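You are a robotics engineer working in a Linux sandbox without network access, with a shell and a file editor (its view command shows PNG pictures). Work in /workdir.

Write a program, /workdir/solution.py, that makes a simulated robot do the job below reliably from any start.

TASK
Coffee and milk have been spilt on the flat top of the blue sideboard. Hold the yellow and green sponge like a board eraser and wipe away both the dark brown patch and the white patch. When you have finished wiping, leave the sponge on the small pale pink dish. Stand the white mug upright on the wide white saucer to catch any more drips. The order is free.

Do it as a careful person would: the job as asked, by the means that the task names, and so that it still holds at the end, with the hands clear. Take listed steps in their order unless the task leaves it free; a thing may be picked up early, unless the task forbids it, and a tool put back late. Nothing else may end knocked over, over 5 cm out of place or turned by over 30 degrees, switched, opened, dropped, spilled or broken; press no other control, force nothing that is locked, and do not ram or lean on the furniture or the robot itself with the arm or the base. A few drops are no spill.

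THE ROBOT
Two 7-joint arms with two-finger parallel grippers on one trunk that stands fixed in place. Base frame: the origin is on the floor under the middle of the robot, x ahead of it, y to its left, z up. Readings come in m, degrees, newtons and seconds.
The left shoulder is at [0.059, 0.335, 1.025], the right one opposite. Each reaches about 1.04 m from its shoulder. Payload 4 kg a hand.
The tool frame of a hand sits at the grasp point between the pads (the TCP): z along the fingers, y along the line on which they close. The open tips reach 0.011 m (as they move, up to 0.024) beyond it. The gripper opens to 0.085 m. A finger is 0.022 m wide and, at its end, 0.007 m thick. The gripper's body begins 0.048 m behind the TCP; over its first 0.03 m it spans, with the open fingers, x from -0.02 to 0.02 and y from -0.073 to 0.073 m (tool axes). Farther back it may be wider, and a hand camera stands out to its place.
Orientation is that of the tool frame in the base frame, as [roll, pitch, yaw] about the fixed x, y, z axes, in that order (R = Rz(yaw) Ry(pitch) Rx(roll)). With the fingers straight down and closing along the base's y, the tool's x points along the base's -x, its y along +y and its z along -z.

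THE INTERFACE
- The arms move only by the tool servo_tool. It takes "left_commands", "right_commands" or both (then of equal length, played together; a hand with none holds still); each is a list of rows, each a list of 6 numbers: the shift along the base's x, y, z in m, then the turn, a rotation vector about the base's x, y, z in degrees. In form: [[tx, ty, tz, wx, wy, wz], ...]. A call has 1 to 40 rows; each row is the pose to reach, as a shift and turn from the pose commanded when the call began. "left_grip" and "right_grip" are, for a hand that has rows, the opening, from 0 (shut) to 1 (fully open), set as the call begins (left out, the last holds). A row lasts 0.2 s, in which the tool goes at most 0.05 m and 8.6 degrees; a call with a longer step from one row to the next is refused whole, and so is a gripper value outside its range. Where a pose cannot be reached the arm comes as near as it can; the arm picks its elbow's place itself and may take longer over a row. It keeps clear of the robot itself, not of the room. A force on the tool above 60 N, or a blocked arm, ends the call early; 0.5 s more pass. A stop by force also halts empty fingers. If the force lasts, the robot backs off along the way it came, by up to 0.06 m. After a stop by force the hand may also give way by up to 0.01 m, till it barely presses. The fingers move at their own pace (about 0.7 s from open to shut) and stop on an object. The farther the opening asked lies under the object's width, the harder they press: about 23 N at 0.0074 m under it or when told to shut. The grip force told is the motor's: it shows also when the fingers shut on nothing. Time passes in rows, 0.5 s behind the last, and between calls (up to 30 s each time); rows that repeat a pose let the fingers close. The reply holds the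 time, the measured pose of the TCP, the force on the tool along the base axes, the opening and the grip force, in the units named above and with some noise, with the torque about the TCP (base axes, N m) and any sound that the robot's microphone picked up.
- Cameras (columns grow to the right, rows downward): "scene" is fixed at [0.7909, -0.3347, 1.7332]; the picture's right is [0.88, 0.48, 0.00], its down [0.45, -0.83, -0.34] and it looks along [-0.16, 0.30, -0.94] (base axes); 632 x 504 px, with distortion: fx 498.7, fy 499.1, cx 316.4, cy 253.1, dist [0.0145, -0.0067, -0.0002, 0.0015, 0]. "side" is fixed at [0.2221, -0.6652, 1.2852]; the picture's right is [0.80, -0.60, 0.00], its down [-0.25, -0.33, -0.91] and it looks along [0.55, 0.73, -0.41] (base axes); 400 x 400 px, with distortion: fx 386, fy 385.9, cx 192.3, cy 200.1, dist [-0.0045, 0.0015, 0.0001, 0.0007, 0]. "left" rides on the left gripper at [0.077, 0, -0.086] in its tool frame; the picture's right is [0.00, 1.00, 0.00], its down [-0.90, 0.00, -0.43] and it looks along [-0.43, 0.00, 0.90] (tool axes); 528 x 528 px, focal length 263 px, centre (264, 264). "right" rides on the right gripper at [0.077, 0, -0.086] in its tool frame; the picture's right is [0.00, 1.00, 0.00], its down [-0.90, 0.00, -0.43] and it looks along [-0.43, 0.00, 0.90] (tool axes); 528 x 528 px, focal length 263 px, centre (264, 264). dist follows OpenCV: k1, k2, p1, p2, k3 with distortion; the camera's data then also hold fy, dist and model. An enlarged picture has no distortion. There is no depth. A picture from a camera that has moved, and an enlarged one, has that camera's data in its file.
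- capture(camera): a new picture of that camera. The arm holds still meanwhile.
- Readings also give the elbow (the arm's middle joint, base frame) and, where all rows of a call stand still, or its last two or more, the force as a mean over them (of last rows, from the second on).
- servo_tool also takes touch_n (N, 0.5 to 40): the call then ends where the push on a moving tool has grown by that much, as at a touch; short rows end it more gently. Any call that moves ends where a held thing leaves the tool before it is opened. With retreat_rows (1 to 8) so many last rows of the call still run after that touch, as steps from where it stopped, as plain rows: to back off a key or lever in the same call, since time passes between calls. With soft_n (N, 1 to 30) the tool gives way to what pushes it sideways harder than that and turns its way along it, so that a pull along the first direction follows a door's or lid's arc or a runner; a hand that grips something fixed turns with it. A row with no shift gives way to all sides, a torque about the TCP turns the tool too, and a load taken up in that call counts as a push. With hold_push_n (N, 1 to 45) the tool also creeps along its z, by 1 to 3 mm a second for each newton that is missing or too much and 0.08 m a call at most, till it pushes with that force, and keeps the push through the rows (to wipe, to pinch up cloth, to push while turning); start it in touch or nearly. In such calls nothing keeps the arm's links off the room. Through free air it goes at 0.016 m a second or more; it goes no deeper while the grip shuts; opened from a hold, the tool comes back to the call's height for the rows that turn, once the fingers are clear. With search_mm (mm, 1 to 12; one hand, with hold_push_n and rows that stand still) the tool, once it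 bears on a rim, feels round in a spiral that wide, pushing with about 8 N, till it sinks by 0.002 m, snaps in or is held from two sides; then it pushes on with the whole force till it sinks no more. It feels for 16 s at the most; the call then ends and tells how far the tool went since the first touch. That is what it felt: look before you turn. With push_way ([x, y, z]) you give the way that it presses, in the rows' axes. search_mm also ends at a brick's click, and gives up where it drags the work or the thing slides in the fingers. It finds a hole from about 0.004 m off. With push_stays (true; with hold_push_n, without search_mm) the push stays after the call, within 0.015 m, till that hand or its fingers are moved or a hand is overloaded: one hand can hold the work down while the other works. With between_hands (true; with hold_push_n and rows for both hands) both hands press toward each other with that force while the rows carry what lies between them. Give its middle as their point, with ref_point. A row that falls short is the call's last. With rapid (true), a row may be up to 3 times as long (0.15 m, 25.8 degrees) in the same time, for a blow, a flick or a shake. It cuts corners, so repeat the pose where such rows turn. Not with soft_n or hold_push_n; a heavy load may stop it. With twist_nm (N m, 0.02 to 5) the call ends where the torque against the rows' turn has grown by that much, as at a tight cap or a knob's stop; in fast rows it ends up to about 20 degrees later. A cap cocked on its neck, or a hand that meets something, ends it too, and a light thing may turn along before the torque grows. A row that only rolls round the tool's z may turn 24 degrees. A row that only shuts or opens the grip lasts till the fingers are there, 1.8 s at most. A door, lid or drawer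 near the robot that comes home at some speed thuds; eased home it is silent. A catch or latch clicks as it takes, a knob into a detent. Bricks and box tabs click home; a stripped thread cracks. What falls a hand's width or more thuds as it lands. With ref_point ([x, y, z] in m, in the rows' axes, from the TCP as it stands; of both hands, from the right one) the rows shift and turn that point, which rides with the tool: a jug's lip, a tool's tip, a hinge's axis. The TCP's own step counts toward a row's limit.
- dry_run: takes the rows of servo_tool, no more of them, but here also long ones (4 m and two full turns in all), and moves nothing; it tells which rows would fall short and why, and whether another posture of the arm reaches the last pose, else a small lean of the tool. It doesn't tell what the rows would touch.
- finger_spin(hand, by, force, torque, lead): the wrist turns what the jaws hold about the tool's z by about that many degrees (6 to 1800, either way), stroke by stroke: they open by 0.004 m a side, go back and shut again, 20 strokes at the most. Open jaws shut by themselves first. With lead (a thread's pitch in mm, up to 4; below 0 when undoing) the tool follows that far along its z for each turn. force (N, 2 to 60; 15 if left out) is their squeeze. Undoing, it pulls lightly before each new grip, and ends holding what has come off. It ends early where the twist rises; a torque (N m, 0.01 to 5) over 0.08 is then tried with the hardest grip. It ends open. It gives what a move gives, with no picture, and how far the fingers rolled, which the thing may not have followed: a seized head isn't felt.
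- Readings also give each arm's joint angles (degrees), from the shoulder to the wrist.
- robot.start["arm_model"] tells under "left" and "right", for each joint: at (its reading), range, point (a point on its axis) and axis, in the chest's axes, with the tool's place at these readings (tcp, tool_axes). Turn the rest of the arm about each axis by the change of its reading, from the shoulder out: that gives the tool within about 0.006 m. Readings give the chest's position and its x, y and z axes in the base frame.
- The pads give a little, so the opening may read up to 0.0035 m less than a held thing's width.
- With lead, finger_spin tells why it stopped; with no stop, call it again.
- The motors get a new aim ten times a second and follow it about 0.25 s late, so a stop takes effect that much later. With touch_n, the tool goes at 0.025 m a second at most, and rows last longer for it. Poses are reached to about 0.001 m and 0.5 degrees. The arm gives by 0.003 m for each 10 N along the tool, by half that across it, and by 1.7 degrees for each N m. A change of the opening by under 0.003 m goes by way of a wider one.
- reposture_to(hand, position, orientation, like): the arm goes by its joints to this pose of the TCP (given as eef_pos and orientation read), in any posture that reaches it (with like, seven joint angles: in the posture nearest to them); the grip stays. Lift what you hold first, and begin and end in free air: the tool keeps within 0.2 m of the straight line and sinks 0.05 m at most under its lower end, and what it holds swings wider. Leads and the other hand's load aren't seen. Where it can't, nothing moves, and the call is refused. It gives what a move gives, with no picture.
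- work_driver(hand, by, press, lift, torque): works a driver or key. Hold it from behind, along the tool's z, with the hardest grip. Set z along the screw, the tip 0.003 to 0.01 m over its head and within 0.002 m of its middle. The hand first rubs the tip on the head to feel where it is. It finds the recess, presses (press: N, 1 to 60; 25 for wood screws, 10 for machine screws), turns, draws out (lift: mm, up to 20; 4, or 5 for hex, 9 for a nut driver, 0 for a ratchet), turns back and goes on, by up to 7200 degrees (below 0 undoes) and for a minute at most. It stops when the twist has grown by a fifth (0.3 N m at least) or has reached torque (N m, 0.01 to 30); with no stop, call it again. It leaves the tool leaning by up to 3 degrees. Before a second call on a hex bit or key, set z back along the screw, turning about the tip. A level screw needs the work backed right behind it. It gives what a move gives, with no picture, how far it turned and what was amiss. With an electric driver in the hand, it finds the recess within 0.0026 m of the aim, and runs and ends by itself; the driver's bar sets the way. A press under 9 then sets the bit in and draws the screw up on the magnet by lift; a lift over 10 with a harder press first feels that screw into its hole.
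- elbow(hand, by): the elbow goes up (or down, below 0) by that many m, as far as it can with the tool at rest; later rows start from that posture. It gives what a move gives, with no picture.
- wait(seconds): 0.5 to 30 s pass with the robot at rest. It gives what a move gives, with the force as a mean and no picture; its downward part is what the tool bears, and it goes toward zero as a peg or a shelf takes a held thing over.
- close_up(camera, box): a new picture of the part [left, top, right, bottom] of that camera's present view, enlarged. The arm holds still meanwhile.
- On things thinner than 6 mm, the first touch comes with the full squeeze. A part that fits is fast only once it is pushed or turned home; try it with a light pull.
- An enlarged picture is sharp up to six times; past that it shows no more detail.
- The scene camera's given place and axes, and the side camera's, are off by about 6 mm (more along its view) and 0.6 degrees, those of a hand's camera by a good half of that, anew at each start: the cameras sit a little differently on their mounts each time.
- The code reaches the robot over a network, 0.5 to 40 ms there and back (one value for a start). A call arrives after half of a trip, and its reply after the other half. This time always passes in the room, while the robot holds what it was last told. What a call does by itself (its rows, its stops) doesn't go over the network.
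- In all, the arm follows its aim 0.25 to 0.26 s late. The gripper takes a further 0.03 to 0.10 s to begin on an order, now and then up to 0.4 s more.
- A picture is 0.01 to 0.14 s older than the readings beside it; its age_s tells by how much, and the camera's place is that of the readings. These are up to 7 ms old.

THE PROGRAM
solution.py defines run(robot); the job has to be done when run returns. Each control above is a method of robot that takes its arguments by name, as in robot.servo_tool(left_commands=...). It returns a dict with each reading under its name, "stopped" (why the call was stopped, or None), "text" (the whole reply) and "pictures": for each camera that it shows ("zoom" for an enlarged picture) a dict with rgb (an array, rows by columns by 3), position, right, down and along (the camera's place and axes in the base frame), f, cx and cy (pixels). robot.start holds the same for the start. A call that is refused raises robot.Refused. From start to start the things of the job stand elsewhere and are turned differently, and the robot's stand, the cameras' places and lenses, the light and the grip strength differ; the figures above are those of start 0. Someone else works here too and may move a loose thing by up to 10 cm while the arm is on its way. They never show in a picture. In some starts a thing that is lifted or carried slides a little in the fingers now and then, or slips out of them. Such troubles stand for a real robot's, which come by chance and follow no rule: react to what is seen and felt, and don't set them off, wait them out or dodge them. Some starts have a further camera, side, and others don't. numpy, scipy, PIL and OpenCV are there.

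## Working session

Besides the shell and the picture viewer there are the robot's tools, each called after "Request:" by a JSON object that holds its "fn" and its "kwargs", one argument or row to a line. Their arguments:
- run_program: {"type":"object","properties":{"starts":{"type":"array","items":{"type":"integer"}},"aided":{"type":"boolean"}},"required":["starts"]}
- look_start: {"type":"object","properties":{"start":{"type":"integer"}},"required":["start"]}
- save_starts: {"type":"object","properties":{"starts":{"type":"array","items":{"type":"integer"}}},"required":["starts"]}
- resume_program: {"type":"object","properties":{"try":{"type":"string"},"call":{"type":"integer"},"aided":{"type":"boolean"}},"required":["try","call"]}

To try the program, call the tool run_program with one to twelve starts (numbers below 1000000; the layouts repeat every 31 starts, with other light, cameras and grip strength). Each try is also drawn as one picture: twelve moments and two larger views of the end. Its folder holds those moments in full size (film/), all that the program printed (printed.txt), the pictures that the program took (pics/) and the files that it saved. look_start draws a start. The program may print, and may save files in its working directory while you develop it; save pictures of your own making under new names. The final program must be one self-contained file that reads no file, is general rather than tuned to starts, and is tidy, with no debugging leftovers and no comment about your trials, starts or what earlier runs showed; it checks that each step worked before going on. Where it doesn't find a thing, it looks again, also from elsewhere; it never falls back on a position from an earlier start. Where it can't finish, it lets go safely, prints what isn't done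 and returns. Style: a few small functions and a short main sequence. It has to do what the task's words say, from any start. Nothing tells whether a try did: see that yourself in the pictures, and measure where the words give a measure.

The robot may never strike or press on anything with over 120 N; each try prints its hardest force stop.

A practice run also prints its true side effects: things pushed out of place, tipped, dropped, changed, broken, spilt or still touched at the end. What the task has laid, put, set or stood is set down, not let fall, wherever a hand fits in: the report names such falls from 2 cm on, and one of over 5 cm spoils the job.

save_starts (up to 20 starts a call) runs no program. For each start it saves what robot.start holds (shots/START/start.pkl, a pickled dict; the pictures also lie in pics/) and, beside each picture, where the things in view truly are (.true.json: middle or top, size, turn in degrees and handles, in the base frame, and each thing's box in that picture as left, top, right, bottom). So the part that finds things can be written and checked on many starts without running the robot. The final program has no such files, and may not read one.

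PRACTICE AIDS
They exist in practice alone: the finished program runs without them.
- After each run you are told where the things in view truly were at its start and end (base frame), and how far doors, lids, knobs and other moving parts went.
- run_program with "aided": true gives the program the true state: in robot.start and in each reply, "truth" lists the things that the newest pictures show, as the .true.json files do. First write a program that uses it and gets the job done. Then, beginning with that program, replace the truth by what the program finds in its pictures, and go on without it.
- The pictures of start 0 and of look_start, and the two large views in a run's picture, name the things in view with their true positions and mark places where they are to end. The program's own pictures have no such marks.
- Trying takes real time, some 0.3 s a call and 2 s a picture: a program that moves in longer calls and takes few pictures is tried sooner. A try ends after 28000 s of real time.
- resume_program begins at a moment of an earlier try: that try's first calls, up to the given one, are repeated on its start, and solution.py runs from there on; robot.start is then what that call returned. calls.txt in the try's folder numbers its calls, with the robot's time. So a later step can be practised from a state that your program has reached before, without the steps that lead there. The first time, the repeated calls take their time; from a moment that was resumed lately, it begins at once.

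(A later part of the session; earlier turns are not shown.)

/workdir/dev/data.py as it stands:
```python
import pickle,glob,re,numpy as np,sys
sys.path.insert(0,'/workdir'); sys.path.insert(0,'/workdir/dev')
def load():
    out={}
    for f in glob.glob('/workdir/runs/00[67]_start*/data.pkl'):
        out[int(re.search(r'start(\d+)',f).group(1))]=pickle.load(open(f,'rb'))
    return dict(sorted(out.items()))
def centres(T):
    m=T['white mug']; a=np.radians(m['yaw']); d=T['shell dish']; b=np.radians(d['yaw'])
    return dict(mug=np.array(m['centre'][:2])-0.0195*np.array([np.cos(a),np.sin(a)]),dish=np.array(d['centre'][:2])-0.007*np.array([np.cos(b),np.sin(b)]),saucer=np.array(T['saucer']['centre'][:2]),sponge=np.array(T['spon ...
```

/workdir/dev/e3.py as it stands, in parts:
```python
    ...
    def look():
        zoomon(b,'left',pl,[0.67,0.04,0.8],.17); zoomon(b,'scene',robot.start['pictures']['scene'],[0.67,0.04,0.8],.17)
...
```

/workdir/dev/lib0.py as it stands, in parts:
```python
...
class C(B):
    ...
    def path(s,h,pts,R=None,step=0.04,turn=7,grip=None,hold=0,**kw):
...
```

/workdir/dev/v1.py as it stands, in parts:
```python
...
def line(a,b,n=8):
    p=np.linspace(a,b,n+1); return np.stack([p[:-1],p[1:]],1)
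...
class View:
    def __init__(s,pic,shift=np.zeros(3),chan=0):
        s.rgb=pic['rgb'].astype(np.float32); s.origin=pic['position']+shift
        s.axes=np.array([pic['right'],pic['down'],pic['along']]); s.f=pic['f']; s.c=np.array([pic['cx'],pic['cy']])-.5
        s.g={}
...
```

View /workdir/m0.png

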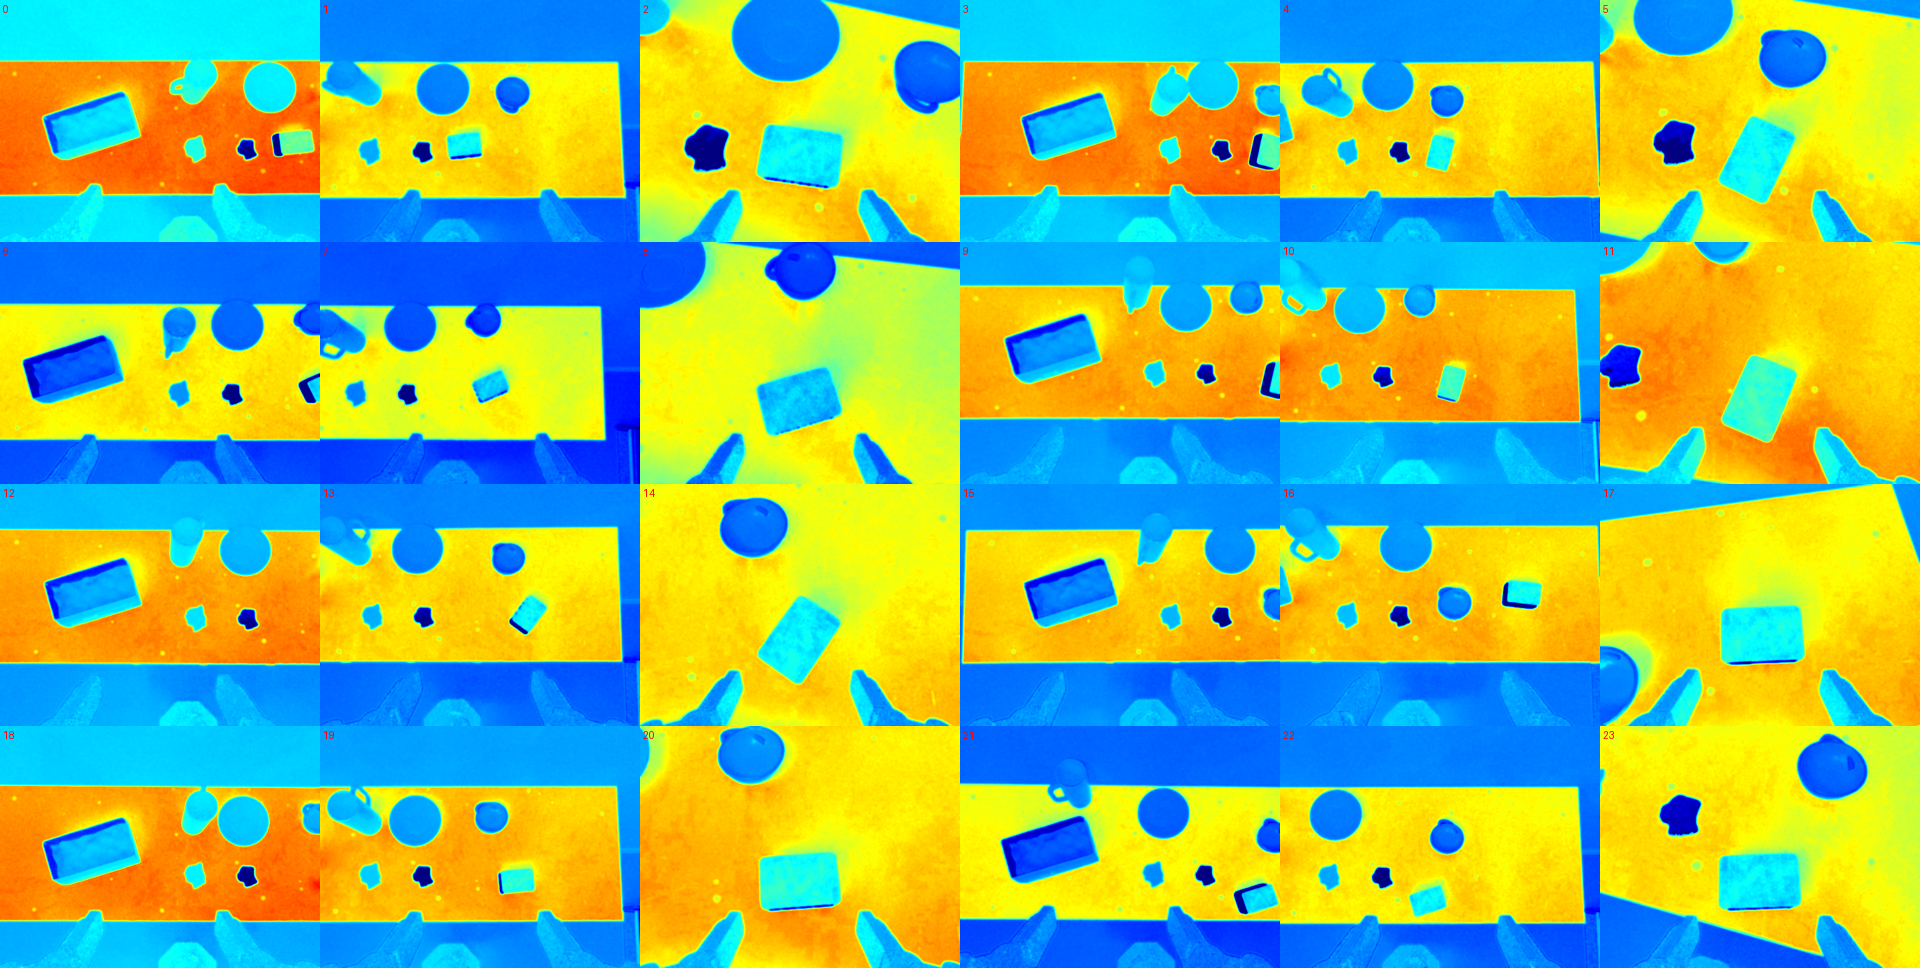

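```bash
cd /workdir; cat > dev/p1_vision.py <<'E'
"""Stand the mug on the saucer, wipe both spills away and leave the sponge on the dish.

A thing's place is [x, y, z of its foot, yaw]. A hand's pose is [x, y, z, twist, lean, heading]:
the fingers lean from straight down toward the heading, with the hand's camera on top.
Lengths are in metres and angles in degrees.
"""
import cv2
import numpy as np
from scipy import ndimage
from scipy.optimize import least_squares
from scipy.spatial.transform import Rotation

TOP = 0.80
CLUTTER_HEIGHT = 0.075
CELL = 0.0025
SIDE = {"left": 1, "right": -1}


class Setback(Exception):
    """A step did not work; the job goes on from a fresh look."""


# ---------------------------------------------------------------- shapes

def grid(*axes):
    return np.stack(np.meshgrid(*axes, indexing="ij"), -1).reshape(-1, len(axes)).astype(float)


def ring(radius, z, count=36, start=0, end=360):
    angles = np.radians(np.linspace(start, end, count + 1))
    return np.c_[radius * np.cos(angles), radius * np.sin(angles), np.full(count + 1, z)]


def edges(*lines):
    """Cut lines into short pieces. Seen in a picture, the brighter side lies to their left."""
    return np.concatenate([np.stack([line[:-1], line[1:]], 1) for line in lines])


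def mirrored(pieces):
    return np.concatenate([pieces, (pieces * [1, -1, 1])[:, ::-1]])


def placed(points, places):
    """Points of a thing in the base frame, once for each of its places."""
    places = np.atleast_2d(places).reshape((-1,) + (1,) * (points.ndim - 1) + (4,))
    flat = (points[..., 0] + 1j * points[..., 1]) * np.exp(1j * np.radians(places[..., 3]))
    return np.stack(np.broadcast_arrays(flat.real, flat.imag, points[..., 2]), -1) + places[..., :3]


def bearing(way):
    return np.degrees(np.arctan2(way[..., 1], way[..., 0]))


def distance(a, b):
    return np.linalg.norm(a[..., :2] - b[..., :2], axis=-1)


def turn_of(poses):
    angles = poses[..., 3:] * [1, -1, 1] + [180, 0, 0]
    return Rotation.from_euler("xyz", angles, degrees=True).as_matrix()


MAP = grid(np.arange(0.4, 1.1, CELL), np.arange(-0.85, 0.85, CELL), [TOP]).reshape(-1, 680, 3)
HANDLE_RADIUS = 0.0055
HANDLE = np.array([[44, 0, 83], [51, 0, 83], [58, 0, 83], [64, 0, 82], [69, 0, 77], [70, 0, 69],
                   [70, 0, 60], [70, 0, 51], [70, 0, 42], [67, 0, 34], [59, 0, 29], [51, 0, 27],
                   [44, 0, 26]]) / 1000
HANDLE_SKIN = np.concatenate([HANDLE + HANDLE_RADIUS * way for way in np.r_[np.eye(3), -np.eye(3)]])
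SPONGE_RIM = np.concatenate([ring(0.006, 0, 3, a, a + 90) + [x, y, 0] for a, x, y in (
    (0, 0.039, 0.024), (90, -0.039, 0.024), (180, -0.039, -0.024), (270, 0.039, -0.024))])
SOLID = {
    "mug": np.concatenate([ring(0.039, z, 20) for z in (0, 0.035, 0.07, 0.097)] + [HANDLE_SKIN]),
    "saucer": np.r_[ring(0.076, 0.02), ring(0.07, 0.01), ring(0.04, 0.008, 12)],
    "dish": np.r_[ring(0.047, 0.027, 24), ring(0.061, 0.018, 24), ring(0.03, 0, 12)],
    "sponge": grid(np.linspace(-0.045, 0.045, 7), np.linspace(-0.03, 0.03, 5), [0, 0.032]),
}
OUTLINE = {
    "mug": np.r_[edges(ring(0.039, 0.097, 24), ring(0.035, 0.097, 24)[::-1],
                       ring(0.0365, 0.003, 12, 100, 260)),
                 mirrored(edges(np.linspace([-0.005, 0.039, 0.087], [-0.005, 0.039, 0.01], 9)))],
    "saucer": edges(ring(0.075, 0.017, 48)),
    "dish": edges(ring(0.0462, 0.021, 48)),
}
CORE = {"mug": np.r_[ring(0.028, 0.01, 4), ring(0.028, 0.097, 4)],
        "saucer": ring(0.062, 0.017, 8), "dish": ring(0.035, 0.021, 6)}
GOOD_MATCH = {"mug": 0.35, "saucer": 0.42, "dish": 0.55}
PADS = mirrored(edges(*[np.linspace(a, b, count) / 1000 for a, b, count in (
    ([11, 43.7, 8], [11, 43.7, -26.5], 9), ([11, 48.8, -26.5], [11, 48.8, 2], 7),
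    ([11, 43.7, -26.5], [11, 48.8, -26.5], 5), ([-11, 42.5, -26.5], [-11, 42.5, 8], 9),
    ([-8, 42.5, 11], [8, 42.5, 11], 7))]))


# ---------------------------------------------------------------- seeing

class View:
    """A hand camera's picture, with the camera's mounting error and colour cast taken out."""

    def __init__(self, picture, shift=0.0, white=0.0):
        self.origin = picture["position"] + shift
        self.axes = np.array([picture["right"], picture["down"], picture["along"]])
        self.focal = picture["f"]
        self.centre = np.array([picture["cx"], picture["cy"]]) - 0.5
        self.log = np.log(picture["rgb"].astype(np.float32) + 20)
        self.colour = cv2.GaussianBlur(self.log, (0, 0), 0.8) - white
        self.blueness = self.colour[..., 2] - self.colour[..., 0]
        self.blue = self.blueness > 0.24
        self.clear = np.zeros(self.blue.shape, bool)
        self.clear[2:285, 2:-2] = self.clear[285:405, 200:328] = True

    def pixels(self, points):
        local = (points - self.origin) @ self.axes.T
        return self.centre + self.focal * local[..., :2] / np.maximum(local[..., 2:], 1e-3)

    def at(self, image, points):
        column, row = np.moveaxis(np.rint(self.pixels(points)).astype(int), -1, 0)
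        return image[row.clip(0, image.shape[0] - 1), column.clip(0, image.shape[1] - 1)]

    def edge_match(self, pieces, blur=1, channel=0):
        """From -1 to 1 for each piece: how clearly the picture shows it as an edge."""
        smooth = cv2.GaussianBlur(self.log[..., channel], (0, 0), blur)
        slope = np.dstack(np.gradient(smooth)) * blur
        slope /= np.linalg.norm(slope, axis=2, keepdims=True) + 0.05
        slope[[0, -1]] = slope[:, [0, -1]] = 0
        slope = self.at(slope, pieces.mean(-2))
        way = self.pixels(pieces[..., 1, :]) - self.pixels(pieces[..., 0, :])
        across = slope[..., 1] * way[..., 1] - slope[..., 0] * way[..., 0]
        return across / (np.linalg.norm(way, axis=-1) + 1e-9)

    def silhouette(self, points, margin=0):
        mask = np.zeros(self.blue.shape, np.uint8)
        hull = cv2.convexHull(self.pixels(points).clip(-2000, 2000).astype(np.int32))
        cv2.fillConvexPoly(mask, hull, 1)
        return cv2.dilate(mask, np.ones((2 * margin + 1,) * 2, np.uint8)) > 0


def calibrate(picture, pose):
    """The camera's mounting error in tool axes, from the open pads, and its reading of white."""
    view, shift = View(picture), np.zeros(3)
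    for step, count, blur in ((0.0012, 10, 2), (0.00025, 5, 1)):
        shifts = shift + grid(*[np.arange(-count, count + 1) * step] * 3)
        pads = (PADS - shifts[:, None, None]) @ turn_of(pose).T + pose[:3]
        match = view.edge_match(pads, blur, channel=2).mean(1)
        shift = shifts[match.argmax()]
    if match.max() < 0.55:
        raise Setback("a hand camera does not show its own fingers clearly")
    upper = view.colour[:285].reshape(-1, 3)
    return shift, np.median(upper[upper[:, 0] > np.percentile(upper[:, 0], 85)], 0)


def find_round(view, name, places):
    """The place near one of the given ones where the thing's outline fits best, and how well."""
    places = places[view.at(view.clear, places[:, :3] + [0, 0, 0.02])]
    places = places[~view.at(view.blue, placed(CORE[name], places)).any(1)]
    if not len(places):
        return None, 0
    fine = np.arange(-5, 6) * 0.0006
    for blur in (2, 1):
        places[:, 3] = bearing(places[:, :3] - view.origin)
        match = view.edge_match(placed(OUTLINE[name], places), blur).mean(1)
        best = places[match.argmax()]
        places = best + grid(fine, fine, [0, 0.006] if name == "mug" else [0], [0])
    return best, match.max()


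def handle_match(view, mug, yaws):
    """For each yaw, how much the picture speaks for the handle pointing that way."""
    middle = placed(edges(HANDLE), np.c_[np.tile(mug[:3], (len(yaws), 1)), yaws])
    points = middle.mean(2)
    aside = np.cross(middle[:, :, 1] - middle[:, :, 0], points - view.origin)[:, :, None]
    aside *= HANDLE_RADIUS / np.linalg.norm(aside, axis=-1, keepdims=True)
    match = np.minimum(abs(view.edge_match(middle + aside)), abs(view.edge_match(middle - aside)))
    body = view.silhouette(placed(np.r_[ring(0.04, 0), ring(0.04, 0.097)], mug)[0])
    hidden = view.at(body, points) & (distance(points, view.origin) > distance(mug, view.origin))
    shown = ~hidden & view.at(view.clear, points)
    return (shown * np.where(view.at(view.blue, points), -1, match - 0.1)).sum(1)


def find_sponge(view):
    """The place of a lying block whose silhouette fits the green and yellow blob, or None."""
    red, green, blue = np.moveaxis(view.colour, -1, 0)
    mask = (green - blue > 0.17) & ((green - red > 0.1) | (green - blue > 0.3) & (red > -0.85))
    blobs, count = ndimage.label(ndimage.binary_closing(mask, iterations=2))
    if not count:
        return None
    pixels = np.argwhere(blobs == 1 + np.bincount(blobs.ravel())[1:].argmax())[:, ::-1]
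    ray = np.r_[(pixels.mean(0) - view.centre) / view.focal, 1] @ view.axes
    middle = view.origin + ray * (TOP + 0.025 - view.origin[2]) / ray[2]
    ways = ring(1, 0, 24)[:, :2].T
    extent = (pixels @ ways).max(0)
    block = np.r_[SPONGE_RIM + [0, 0, 0.002], SPONGE_RIM + [0, 0, 0.031]]

    def misfit(place):
        return (view.pixels(placed(block, place)[0]) @ ways).max(0) - extent

    fit = min((least_squares(misfit, [*middle[:2], TOP, yaw], x_scale=[1, 1, 1, 1000], max_nfev=30)
               for yaw in (-60, 0, 60)), key=lambda fit: fit.cost)
    error = fit.fun.std() * np.linalg.norm(middle - view.origin) / view.focal
    return fit.x if error < 0.0018 and -0.025 < fit.x[2] - TOP < 0.055 else None
E
cat > dev/t_vis.py <<'E'
import sys,time; sys.path.insert(0,'/workdir/dev')
from data import *; from p1_vision import *
import p1_vision as V
np.set_printoptions(precision=1,suppress=True,linewidth=220)
D=load()
def mk(s):
    cal={}
    for k in('sl','sr'):
        p=D[s][k]; pose=p['pose']*[1,1,1,1,-1,1]-[0,0,0,180,0,0]; cal[p['hand']]=calibrate(p,pose)
    out={}
    for k,p in D[s].items():
        pose=p['pose']*[1,1,1,1,-1,1]-[0,0,0,180,0,0]; sh,w=cal[p['hand']]; out[k]=View(p,turn_of(pose)@sh,w)
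    return out
if __name__=='__main__':
  P=np.c_[MAP.reshape(-1,3),np.zeros(MAP[...,0].size)]; P=P[(P[:,0]>.53)&(P[:,0]<.99)&(abs(P[:,1])<.72)]
  for s in D:
    VV=mk(s); row=[]; t=time.time()
    for k,v in VV.items():
        T=D[s][k]['truth']; c=centres(T); txt=k+':'
        for n in('mug','saucer','dish'):
            b,m=find_round(v,n,P)
            e=distance(b,c[n])*1000 if b is not None else 999
            txt+=' %s%.2f%s'%(n[0],m,'/%.0f'%e if e<15 else 'X')
            if n=='mug' and e<15:
                Y=np.arange(0,360,3.); h=handle_match(v,b,Y); txt+='(%d)'%((Y[h.argmax()]-T['white mug']['yaw']+180)%360-180)
        b=find_sponge(v)
        if b is not None:
            cc=np.array(T['sponge']['corners']); e=cc[1]-cc[0]; e2=cc[2]-cc[1]; e=e if np.hypot(*e[:2])>np.hypot(*e2[:2]) else e2
            txt+=' sp%.0f,z%.0f,a%.0f'%(distance(b,c['sponge'])*1000,(b[2]-TOP)*1000,(b[3]-bearing(e)+90)%180-90)
        row.append(txt)
    print(s,' | '.join(row),'%.1f'%(time.time()-t))
E
python3 dev/t_vis.py
```

```text
0 sl: m0.67/2(0) s0.87/2 d0.72X sp3,z-4,a-1 | sr: m0.65/3(0) s0.85/2 d0.78/1 sp2,z-4,a0 | mug: m0.71/1(0) s0.84/2 d0.26X | sponge: m0.09X s0.63/1 d0.57/2 sp2,z3,a0 1.8
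1 sl: m0.63/3(1) s0.90/4 d0.35X sp3,z0,a1 | sr: m0.52/7(1) s0.86/2 d0.77/2 sp2,z-4,a1 | mug: m0.67/2(1) s0.08X d0.24X | sponge: m0.09X s0.59/1 d0.23X sp2,z4,a0 1.5
2 sl: m0.60/3(-3) s0.87/2 d0.37X sp3,z-2,a0 | sr: m0.50X s0.89/3 d0.81/2 sp2,z-1,a0 | mug: m0.66/1(0) s0.20X d0.21X | sponge: m0.08X s0.31/3 d0.21X sp1,z5,a1 1.5
3 sl: m0.72/6(1) s0.81/4 d0.75X | sr: m0.74/4(-2) s0.86/3 d0.82/2 sp2,z-4,a1 | mug: m0.74/2(1) s0.82/2 d0.47/1 | sponge: m0.08X s0.53/1 d0.65/1 sp2,z4,a0 1.6
4 sl: m0.62/6(1) s0.87/4 d0.62X sp4,z-5,a1 | sr: m0.55/10(4) s0.90/5 d0.82/4 sp4,z-3,a-0 | mug: m0.64/3(1) s0.12X d0.25X | sponge: m0.10X s0.45/6 d0.21X sp2,z5,a-0 1.5
5 sl: m0.73/2(-2) s0.85/2 d0.78/4 | sr: m0.13X s0.90/3 d0.82/3 sp5,z-2,a-0 | mug: m0.43/2(-2) s0.82/1 d0.25X | sponge: m0.00X s0.00X d0.49/2 sp3,z4,a0 1.6
6 sl: m0.64/4(-1) s0.76/5 d0.71X | sr: m0.60/6(2) s0.79/3 d0.82/2 sp1,z-6,a-0 | mug: m0.67/2(-1) s0.55/2 d0.27X | sponge: m0.09X s0.67/2 d0.40/2 sp2,z4,a1 1.3
7 sl: m0.73/2(0) s0.82/3 d0.77X | sr: m0.49/3(3) s0.78/2 d0.74/1 sp1,z-6,a-0 | mug: m0.71/2(0) s0.76/3 d0.26X | sponge: m0.12X s0.32/1 d0.61/2 sp1,z3,a0 2.1
8 sl: m0.65/3(-2) s0.86/6 d0.40X | sr: m0.17X s0.89/4 d0.78/5 sp5,z0,a-0 | mug: m0.64/2(-2) s0.08X d0.16X | sponge: m0.13X s0.62/1 d0.62/1 sp2,z4,a0 1.9
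9 sl: m0.62/1(2) s0.86/4 d0.42X | sr: m0.13X s0.87/4 d0.79/2 sp1,z-2,a-0 | mug: m0.64/0(2) s0.17X d0.16X | sponge: m0.09X s0.09X d0.03X sp2,z5,a0 1.6
10 sl: m0.68/2(0) s0.86/4 d0.63X | sr: m0.46/7(0) s0.84/4 d0.77/5 sp4,z-8,a-0 | mug: m0.67/2(1) s0.75/3 d0.25X | sponge: m0.00X s0.00X d0.62/6 sp1,z5,a-1 1.5
11 sl: m0.68/1(2) s0.85/6 d0.69X sp5,z2,a0 | sr: m0.19X s0.85/3 d0.75/2 sp1,z-1,a-1 | mug: m0.71/1(-1) s0.74/5 d0.21X | sponge: m0.10X s0.54/2 d0.22X sp2,z4,a-1 1.3
12 sl: m0.54/3(1) s0.78/5 d0.75/4 | sr: m0.44/3(4) s0.85/3 d0.76/5 sp5,z0,a-0 | mug: m0.58/0(1) s0.10X d0.25X | sponge: m0.06X s0.00X d0.20X sp2,z4,a-0 1.2
13 sl: m0.71/1(0) s0.82/2 d0.67X | sr: m0.53/3(-3) s0.79/7 d0.76/7 sp4,z1,a0 | mug: m0.73/1(12) s0.81/2 d0.25X | sponge: m0.00X s0.00X d0.56/7 sp0,z5,a0 1.2
14 sl: m0.65/4(-2) s0.84/2 d0.71X | sr: m0.70/6(-2) s0.89/3 d0.82/3 sp1,z-3,a-0 | mug: m0.64/2(-2) s0.81/2 d0.27X | sponge: m0.05X s0.00X d0.12X sp2,z4,a0 1.5
16 sl: m0.70/2(0) s0.87/3 d0.70X sp4,z-3,a-1 | sr: m0.42/2(0) s0.83/4 d0.75/2 sp2,z-1,a-2 | mug: m0.71/0(0) s0.86/0 d0.25X | sponge: m0.11X s0.00X d0.24/10 sp1,z4,a-0 1.5
17 sl: m0.65/5(0) s0.81/8 d0.61X | sr: m0.60/2(3) s0.81/4 d0.80/3 sp1,z1,a0 | mug: m0.66/1(0) s0.63/5 d0.26X | sponge: m0.00X s0.00X d0.03X sp2,z5,a0 1.1
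18 sl: m0.73/1(-1) s0.90/2 d0.76X | sr: m0.71/2(-1) s0.88/2 d0.79/1 sp1,z-3,a0 | mug: m0.74/1(-22) s0.87/3 d0.26X | sponge: m0.00X s0.00X d0.60/3 sp2,z5,a0 1.4
19 sl: m0.58/1(1) s0.86/1 d0.47/9 sp2,z-8,a-1 | sr: m0.19X s0.89/1 d0.83/2 sp1,z-2,a0 | mug: m0.63/2(1) s0.15X d0.19X | sponge: m0.08X s0.12X d0.57/1 sp2,z4,a-0 1.4
```

```bash
cd /workdir && ls && ls dev runs && cat dev/p1_vision.py
```

```text
dev
m0.png
m1.png
montage.py
pics
runs
shots
solution.py
start0
tab.py
dev:
cal.pkl
data.py
e1.py
e2.py
e3.py
e4.py
e5.py
lib0.py
p1_vision.py
t_vis.py
v1.py

runs:
002_start0
003_start0
004_start0
005_start0
006_start1
006_start10
006_start2
006_start3
006_start4
006_start5
006_start9
007_start0
007_start11
007_start12
007_start13
007_start14
007_start16
007_start17
007_start18
007_start19
007_start6
007_start7
007_start8
"""Stand the mug on the saucer, wipe both spills away and leave the sponge on the dish.

A thing's place is [x, y, z of its foot, yaw]. A hand's pose is [x, y, z, twist, lean, heading]:
the fingers lean from straight down toward the heading, with the hand's camera on top.
Lengths are in metres and angles in degrees.
"""
import cv2
import numpy as np
from scipy import ndimage
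from scipy.optimize import least_squares
from scipy.spatial.transform import Rotation

TOP = 0.80
CLUTTER_HEIGHT = 0.075
CELL = 0.0025
SIDE = {"left": 1, "right": -1}


class Setback(Exception):
    """A step did not work; the job goes on from a fresh look."""


# ---------------------------------------------------------------- shapes

def grid(*axes):
    return np.stack(np.meshgrid(*axes, indexing="ij"), -1).reshape(-1, len(axes)).astype(float)


def ring(radius, z, count=36, start=0, end=360):
    angles = np.radians(np.linspace(start, end, count + 1))
    return np.c_[radius * np.cos(angles), radius * np.sin(angles), np.full(count + 1, z)]


def edges(*lines):
    """Cut lines into short pieces. Seen in a picture, the brighter side lies to their left."""
    return np.concatenate([np.stack([line[:-1], line[1:]], 1) for line in lines])


def mirrored(pieces):
    return np.concatenate([pieces, (pieces * [1, -1, 1])[:, ::-1]])


def placed(points, places):
    """Points of a thing in the base frame, once for each of its places."""
    places = np.atleast_2d(places).reshape((-1,) + (1,) * (points.ndim - 1) + (4,))
    flat = (points[..., 0] + 1j * points[..., 1]) * np.exp(1j * np.radians(places[..., 3]))
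    return np.stack(np.broadcast_arrays(flat.real, flat.imag, points[..., 2]), -1) + places[..., :3]


def bearing(way):
    return np.degrees(np.arctan2(way[..., 1], way[..., 0]))


def distance(a, b):
    return np.linalg.norm(a[..., :2] - b[..., :2], axis=-1)


def turn_of(poses):
    angles = poses[..., 3:] * [1, -1, 1] + [180, 0, 0]
    return Rotation.from_euler("xyz", angles, degrees=True).as_matrix()


MAP = grid(np.arange(0.4, 1.1, CELL), np.arange(-0.85, 0.85, CELL), [TOP]).reshape(-1, 680, 3)
HANDLE_RADIUS = 0.0055
HANDLE = np.array([[44, 0, 83], [51, 0, 83], [58, 0, 83], [64, 0, 82], [69, 0, 77], [70, 0, 69],
                   [70, 0, 60], [70, 0, 51], [70, 0, 42], [67, 0, 34], [59, 0, 29], [51, 0, 27],
                   [44, 0, 26]]) / 1000
HANDLE_SKIN = np.concatenate([HANDLE + HANDLE_RADIUS * way for way in np.r_[np.eye(3), -np.eye(3)]])
SPONGE_RIM = np.concatenate([ring(0.006, 0, 3, a, a + 90) + [x, y, 0] for a, x, y in (
    (0, 0.039, 0.024), (90, -0.039, 0.024), (180, -0.039, -0.024), (270, 0.039, -0.024))])
SOLID = {
    "mug": np.concatenate([ring(0.039, z, 20) for z in (0, 0.035, 0.07, 0.097)] + [HANDLE_SKIN]),
    "saucer": np.r_[ring(0.076, 0.02), ring(0.07, 0.01), ring(0.04, 0.008, 12)],
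    "dish": np.r_[ring(0.047, 0.027, 24), ring(0.061, 0.018, 24), ring(0.03, 0, 12)],
    "sponge": grid(np.linspace(-0.045, 0.045, 7), np.linspace(-0.03, 0.03, 5), [0, 0.032]),
}
OUTLINE = {
    "mug": np.r_[edges(ring(0.039, 0.097, 24), ring(0.035, 0.097, 24)[::-1],
                       ring(0.0365, 0.003, 12, 100, 260)),
                 mirrored(edges(np.linspace([-0.005, 0.039, 0.087], [-0.005, 0.039, 0.01], 9)))],
    "saucer": edges(ring(0.075, 0.017, 48)),
    "dish": edges(ring(0.0462, 0.021, 48)),
}
CORE = {"mug": np.r_[ring(0.028, 0.01, 4), ring(0.028, 0.097, 4)],
        "saucer": ring(0.062, 0.017, 8), "dish": ring(0.035, 0.021, 6)}
GOOD_MATCH = {"mug": 0.35, "saucer": 0.42, "dish": 0.55}
PADS = mirrored(edges(*[np.linspace(a, b, count) / 1000 for a, b, count in (
    ([11, 43.7, 8], [11, 43.7, -26.5], 9), ([11, 48.8, -26.5], [11, 48.8, 2], 7),
    ([11, 43.7, -26.5], [11, 48.8, -26.5], 5), ([-11, 42.5, -26.5], [-11, 42.5, 8], 9),
    ([-8, 42.5, 11], [8, 42.5, 11], 7))]))


# ---------------------------------------------------------------- seeing

class View:
    """A hand camera's picture, with the camera's mounting error and colour cast taken out."""

    def __init__(self, picture, shift=0.0, white=0.0):
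        self.origin = picture["position"] + shift
        self.axes = np.array([picture["right"], picture["down"], picture["along"]])
        self.focal = picture["f"]
        self.centre = np.array([picture["cx"], picture["cy"]]) - 0.5
        self.log = np.log(picture["rgb"].astype(np.float32) + 20)
        self.colour = cv2.GaussianBlur(self.log, (0, 0), 0.8) - white
        self.blueness = self.colour[..., 2] - self.colour[..., 0]
        self.blue = self.blueness > 0.24
        self.clear = np.zeros(self.blue.shape, bool)
        self.clear[2:285, 2:-2] = self.clear[285:405, 200:328] = True

    def pixels(self, points):
        local = (points - self.origin) @ self.axes.T
        return self.centre + self.focal * local[..., :2] / np.maximum(local[..., 2:], 1e-3)

    def at(self, image, points):
        column, row = np.moveaxis(np.rint(self.pixels(points)).astype(int), -1, 0)
        return image[row.clip(0, image.shape[0] - 1), column.clip(0, image.shape[1] - 1)]

    def edge_match(self, pieces, blur=1, channel=0):
        """From -1 to 1 for each piece: how clearly the picture shows it as an edge."""
        smooth = cv2.GaussianBlur(self.log[..., channel], (0, 0), blur)
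        slope = np.dstack(np.gradient(smooth)) * blur
        slope /= np.linalg.norm(slope, axis=2, keepdims=True) + 0.05
        slope[[0, -1]] = slope[:, [0, -1]] = 0
        slope = self.at(slope, pieces.mean(-2))
        way = self.pixels(pieces[..., 1, :]) - self.pixels(pieces[..., 0, :])
        across = slope[..., 1] * way[..., 1] - slope[..., 0] * way[..., 0]
        return across / (np.linalg.norm(way, axis=-1) + 1e-9)

    def silhouette(self, points, margin=0):
        mask = np.zeros(self.blue.shape, np.uint8)
        hull = cv2.convexHull(self.pixels(points).clip(-2000, 2000).astype(np.int32))
        cv2.fillConvexPoly(mask, hull, 1)
        return cv2.dilate(mask, np.ones((2 * margin + 1,) * 2, np.uint8)) > 0


def calibrate(picture, pose):
    """The camera's mounting error in tool axes, from the open pads, and its reading of white."""
    view, shift = View(picture), np.zeros(3)
    for step, count, blur in ((0.0012, 10, 2), (0.00025, 5, 1)):
        shifts = shift + grid(*[np.arange(-count, count + 1) * step] * 3)
        pads = (PADS - shifts[:, None, None]) @ turn_of(pose).T + pose[:3]
        match = view.edge_match(pads, blur, channel=2).mean(1)
        shift = shifts[match.argmax()]
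    if match.max() < 0.55:
        raise Setback("a hand camera does not show its own fingers clearly")
    upper = view.colour[:285].reshape(-1, 3)
    return shift, np.median(upper[upper[:, 0] > np.percentile(upper[:, 0], 85)], 0)


def find_round(view, name, places):
    """The place near one of the given ones where the thing's outline fits best, and how well."""
    places = places[view.at(view.clear, places[:, :3] + [0, 0, 0.02])]
    places = places[~view.at(view.blue, placed(CORE[name], places)).any(1)]
    if not len(places):
        return None, 0
    fine = np.arange(-5, 6) * 0.0006
    for blur in (2, 1):
        places[:, 3] = bearing(places[:, :3] - view.origin)
        match = view.edge_match(placed(OUTLINE[name], places), blur).mean(1)
        best = places[match.argmax()]
        places = best + grid(fine, fine, [0, 0.006] if name == "mug" else [0], [0])
    return best, match.max()


def handle_match(view, mug, yaws):
    """For each yaw, how much the picture speaks for the handle pointing that way."""
    middle = placed(edges(HANDLE), np.c_[np.tile(mug[:3], (len(yaws), 1)), yaws])
    points = middle.mean(2)
    aside = np.cross(middle[:, :, 1] - middle[:, :, 0], points - view.origin)[:, :, None]
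    aside *= HANDLE_RADIUS / np.linalg.norm(aside, axis=-1, keepdims=True)
    match = np.minimum(abs(view.edge_match(middle + aside)), abs(view.edge_match(middle - aside)))
    body = view.silhouette(placed(np.r_[ring(0.04, 0), ring(0.04, 0.097)], mug)[0])
    hidden = view.at(body, points) & (distance(points, view.origin) > distance(mug, view.origin))
    shown = ~hidden & view.at(view.clear, points)
    return (shown * np.where(view.at(view.blue, points), -1, match - 0.1)).sum(1)


def find_sponge(view):
    """The place of a lying block whose silhouette fits the green and yellow blob, or None."""
    red, green, blue = np.moveaxis(view.colour, -1, 0)
    mask = (green - blue > 0.17) & ((green - red > 0.1) | (green - blue > 0.3) & (red > -0.85))
    blobs, count = ndimage.label(ndimage.binary_closing(mask, iterations=2))
    if not count:
        return None
    pixels = np.argwhere(blobs == 1 + np.bincount(blobs.ravel())[1:].argmax())[:, ::-1]
    ray = np.r_[(pixels.mean(0) - view.centre) / view.focal, 1] @ view.axes
    middle = view.origin + ray * (TOP + 0.025 - view.origin[2]) / ray[2]
    ways = ring(1, 0, 24)[:, :2].T
    extent = (pixels @ ways).max(0)
    block = np.r_[SPONGE_RIM + [0, 0, 0.002], SPONGE_RIM + [0, 0, 0.031]]

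    def misfit(place):
        return (view.pixels(placed(block, place)[0]) @ ways).max(0) - extent

    fit = min((least_squares(misfit, [*middle[:2], TOP, yaw], x_scale=[1, 1, 1, 1000], max_nfev=30)
               for yaw in (-60, 0, 60)), key=lambda fit: fit.cost)
    error = fit.fun.std() * np.linalg.norm(middle - view.origin) / view.focal
    return fit.x if error < 0.0018 and -0.025 < fit.x[2] - TOP < 0.055 else None
```

```bash
cd /workdir && cat dev/t_vis.py dev/data.py dev/lib0.py dev/e5.py montage.py
```

```text
import sys,time; sys.path.insert(0,'/workdir/dev')
from data import *; from p1_vision import *
import p1_vision as V
np.set_printoptions(precision=1,suppress=True,linewidth=220)
D=load()
def mk(s):
    cal={}
    for k in('sl','sr'):
        p=D[s][k]; pose=p['pose']*[1,1,1,1,-1,1]-[0,0,0,180,0,0]; cal[p['hand']]=calibrate(p,pose)
    out={}
    for k,p in D[s].items():
        pose=p['pose']*[1,1,1,1,-1,1]-[0,0,0,180,0,0]; sh,w=cal[p['hand']]; out[k]=View(p,turn_of(pose)@sh,w)
    return out
if __name__=='__main__':
  P=np.c_[MAP.reshape(-1,3),np.zeros(MAP[...,0].size)]; P=P[(P[:,0]>.53)&(P[:,0]<.99)&(abs(P[:,1])<.72)]
  for s in D:
    VV=mk(s); row=[]; t=time.time()
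    for k,v in VV.items():
        T=D[s][k]['truth']; c=centres(T); txt=k+':'
        for n in('mug','saucer','dish'):
            b,m=find_round(v,n,P)
            e=distance(b,c[n])*1000 if b is not None else 999
            txt+=' %s%.2f%s'%(n[0],m,'/%.0f'%e if e<15 else 'X')
            if n=='mug' and e<15:
                Y=np.arange(0,360,3.); h=handle_match(v,b,Y); txt+='(%d)'%((Y[h.argmax()]-T['white mug']['yaw']+180)%360-180)
        b=find_sponge(v)
        if b is not None:
            cc=np.array(T['sponge']['corners']); e=cc[1]-cc[0]; e2=cc[2]-cc[1]; e=e if np.hypot(*e[:2])>np.hypot(*e2[:2]) else e2
            txt+=' sp%.0f,z%.0f,a%.0f'%(distance(b,c['sponge'])*1000,(b[2]-TOP)*1000,(b[3]-bearing(e)+90)%180-90)
        row.append(txt)
    print(s,' | '.join(row),'%.1f'%(time.time()-t))
import pickle,glob,re,numpy as np,sys
sys.path.insert(0,'/workdir'); sys.path.insert(0,'/workdir/dev')
def load():
    out={}
    for f in glob.glob('/workdir/runs/00[67]_start*/data.pkl'):
        out[int(re.search(r'start(\d+)',f).group(1))]=pickle.load(open(f,'rb'))
    return dict(sorted(out.items()))
def centres(T):
    m=T['white mug']; a=np.radians(m['yaw']); d=T['shell dish']; b=np.radians(d['yaw'])
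    return dict(mug=np.array(m['centre'][:2])-0.0195*np.array([np.cos(a),np.sin(a)]),dish=np.array(d['centre'][:2])-0.007*np.array([np.cos(b),np.sin(b)]),saucer=np.array(T['saucer']['centre'][:2]),sponge=np.array(T['sponge']['centre'][:2]))
import numpy as np, cv2, pickle, json
from scipy.spatial.transform import Rotation as Rot
def frame(az, tilt):
    a,t=np.radians([az,tilt]); h=np.array([np.cos(a),np.sin(a),0]); up=np.array([0,0,1.])
    z=np.sin(t)*h-np.cos(t)*up; x=np.cos(t)*h+np.sin(t)*up
    return Rot.from_matrix(np.column_stack([x,np.cross(z,x),z]))
class B:
    def __init__(s,robot): s.r=robot; s.last=robot.start; s.n=0; s.truth={}; s.upd(robot.start)
    def upd(s,rep):
        if 'left_eef_pos' in rep or 'right_eef_pos' in rep: s.last={**s.last,**rep}
        for t in (rep.get('truth') or []): s.truth[t['name']]=t
        return rep
    def pose(s,h): return np.array(s.last[h+'_eef_pos']),Rot.from_euler('xyz',s.last[h+'_orientation'],degrees=True)
    def rows(s,h,p,R=None,step=0.04,turn=7,rv=None):
        p0,R0=s.pose(h); d=np.array(p)-p0
        w=np.zeros(3) if R is None else (R*R0.inv()).as_rotvec(degrees=True)
        if rv is not None: w=np.array(rv,float)
        n=int(max(1,np.ceil(np.linalg.norm(d)/step),np.ceil(np.linalg.norm(w)/turn))); n=min(n,39)
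        return [list(map(float,np.r_[d,w]*k/n)) for k in range(1,n+1)]
    def move(s,h,p,R=None,step=0.04,turn=7,grip=None,rv=None,**kw):
        a={h+'_commands':s.rows(h,p,R,step,turn,rv)}
        if grip is not None: a[h+'_grip']=grip
        rep=s.upd(s.r.servo_tool(**a,**kw)); s.show(h,rep,p); return rep
    def show(s,h,rep,p=None):
        print(h,'t',rep['clock'],'goal',None if p is None else np.round(p,4),'at',rep[h+'_eef_pos'],rep[h+'_orientation'],'F',rep[h+'_contact_force'],'T',rep[h+'_ft_torque'],'w',rep[h+'_gripper_width'],rep[h+'_grip_force'],'q',rep[h+'_joint angles'],'stop',rep['stopped'],'pics',list(rep.get('pictures',{})))
    def grip(s,h,g,n=5):
        rep=s.upd(s.r.servo_tool(**{h+'_commands':[[0]*6]*n,h+'_grip':g})); s.show(h,rep); return rep
    def cap(s,c):
        rep=s.upd(s.r.capture(camera=c)); return rep['pictures'][c]
    def zoom(s,c,box):
        rep=s.upd(s.r.close_up(camera=c,box=[int(b) for b in box])); return rep['pictures']['zoom']
    def flip(s,h):
        m=s.r.start['arm_model'][h]; sg=-np.sign(m['at'][6])*np.sign(m['axis'][6][2])
        s.move(h,s.pose(h)[0]+[0,0,0.03],rv=[0,0,170*sg],turn=8.4)
def proj(pic,P):
    d=np.asarray(P)-pic['position']; z=d@pic['along']
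    return np.stack([pic['cx']+pic['f']*(d@pic['right'])/z,pic['cy']+pic['f']*(d@pic['down'])/z],-1)
def zoomon(b,c,pic,P,r):
    u=proj(pic,P); k=pic['f']*r/np.linalg.norm(np.array(P)-pic['position'])
    H,W=pic['rgb'].shape[:2]
    return b.zoom(c,[max(0,u[0]-k),max(0,u[1]-k),min(W,u[0]+k),min(H,u[1]+k)])
def toplane(pic,uv,z):
    uv=np.asarray(uv,float); d=((uv[...,0:1]-pic['cx'])*pic['right']+(uv[...,1:2]-pic['cy'])*pic['down'])/pic['f']+pic['along']
    return pic['position']+d*((z-pic['position'][2])/d[...,2:3])
class C(B):
    """tracks the commanded pose"""
    def __init__(s,robot):
        super().__init__(robot); s.cmd={h:B.pose(s,h) for h in('left','right')}
    def pose(s,h): return s.cmd[h]
    def path(s,h,pts,R=None,step=0.04,turn=7,grip=None,hold=0,**kw):
        p0,R0=s.cmd[h]; rows=[]; a=np.zeros(3)
        for p in pts:
            d=np.array(p)-p0; n=max(1,int(np.ceil(np.linalg.norm(d-a)/step)))
            rows+=[list(map(float,a+(d-a)*k/n))+[0,0,0] for k in range(1,n+1)]; a=d
        rows+=[rows[-1]]*hold
        rep=s.upd(s.r.servo_tool(**{h+'_commands':rows},**kw)); s.show(h,rep,pts[-1]); s.cmd[h]=(np.array(pts[-1]),R0)
        if rep['stopped'] or kw.get('hold_push_n'): s.cmd[h]=B.pose(s,h)
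        return rep
    def move(s,h,p,R=None,step=0.04,turn=7,grip=None,rv=None,hold=0,**kw):
        rows=s.rows(h,p,R,step,turn,rv); rows+=[rows[-1]]*hold
        a={h+'_commands':rows}
        if grip is not None: a[h+'_grip']=grip
        rep=s.upd(s.r.servo_tool(**a,**kw)); s.show(h,rep,p)
        s.cmd[h]=(np.array(p,float),Rot.from_rotvec(rows[-1][3:],degrees=True)*s.cmd[h][1])
        if rep['stopped'] or kw.get('hold_push_n'): print(rep['text'].split('clock')[0]); s.cmd[h]=B.pose(s,h)
        return rep
def eul(rep,h):
    e=np.array(rep[h+'_orientation']); return np.r_[rep[h+'_eef_pos'],e[0]%360,e[1],e[2]]
def go(b,goals,flip=False):
    rows={}; S={h:eul(b.last,h) for h in goals}
    if flip:
        for h in S: 
            m=b.r.start['arm_model'][h]; S[h][5]=S[h][5]%360-(0 if m['at'][6]*m['axis'][6][2]>0 else 360)
    n=int(max(max(np.linalg.norm((np.array(g)-S[h])[:3])/.045,np.linalg.norm((np.array(g)-S[h])[3:])/8) for h,g in goals.items()))+1
    for h,g in goals.items():
        R0=Rot.from_euler('xyz',S[h][3:],degrees=True); r=[]
        for k in list(range(1,n+1))+[n,n]:
            q=S[h]+(np.array(g)-S[h])*k/n
            r.append(list(map(float,np.r_[q[:3]-S[h][:3],(Rot.from_euler('xyz',q[3:],degrees=True)*R0.inv()).as_rotvec(degrees=True)])))
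        rows[h+'_commands']=r
    rep=b.upd(b.r.servo_tool(**rows))
def run(robot):
    b=B(robot); D={}
    def keep(name,h):
        p=b.cap(h); D[name]=dict(p,pose=eul(b.last,h),hand=h,truth=dict(b.truth))
    go(b,{'left':[.59,.22,1.168,180,-28,0],'right':[.59,-.22,1.168,180,-28,0]},True)
    keep('sl','left'); keep('sr','right')
    T=b.truth; m=T['white mug']; a=np.radians(m['yaw']); mc=np.array(m['centre'])-0.0195*np.array([np.cos(a),np.sin(a),0])
    az=np.degrees(np.arctan2(mc[1]-.335,mc[0]-.06)); z=frame(az,55).as_matrix()[:,2]
    sp=np.array(T['sponge']['centre']); az2=np.degrees(np.arctan2(sp[1]+.335,sp[0]-.06)); z2=frame(az2,35).as_matrix()[:,2]
    go(b,{'left':list(np.array([mc[0],mc[1],.885])-.1*z+[0,0,.01])+[180,-55,az],'right':list(np.array([sp[0],sp[1],.83])-.09*z2)+[180,-35,az2]})
    keep('mug','left'); keep('sponge','right')
    pickle.dump(D,open('data.pkl','wb'))
import sys
from PIL import Image, ImageDraw
def montage(files,out,cols,size=None,labels=None):
    ims=[Image.open(f).convert('RGB') if isinstance(f,str) else Image.fromarray(f) for f in files]
    if size: ims=[i.resize((size,int(size*i.height/i.width))) for i in ims]
    w=max(i.width for i in ims);h=max(i.height for i in ims)
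    rows=(len(ims)+cols-1)//cols
    M=Image.new('RGB',(w*cols,h*rows))
    for k,i in enumerate(ims):
        M.paste(i,((k%cols)*w,(k//cols)*h))
        ImageDraw.Draw(M).text(((k%cols)*w+3,(k//cols)*h+3),str(labels[k] if labels else (files[k] if isinstance(files[k],str) else k)),fill=(255,0,0))
    M.save(out)
if __name__=='__main__':
    montage(sys.argv[4:],sys.argv[1],int(sys.argv[2]),int(sys.argv[3]) or None)
```

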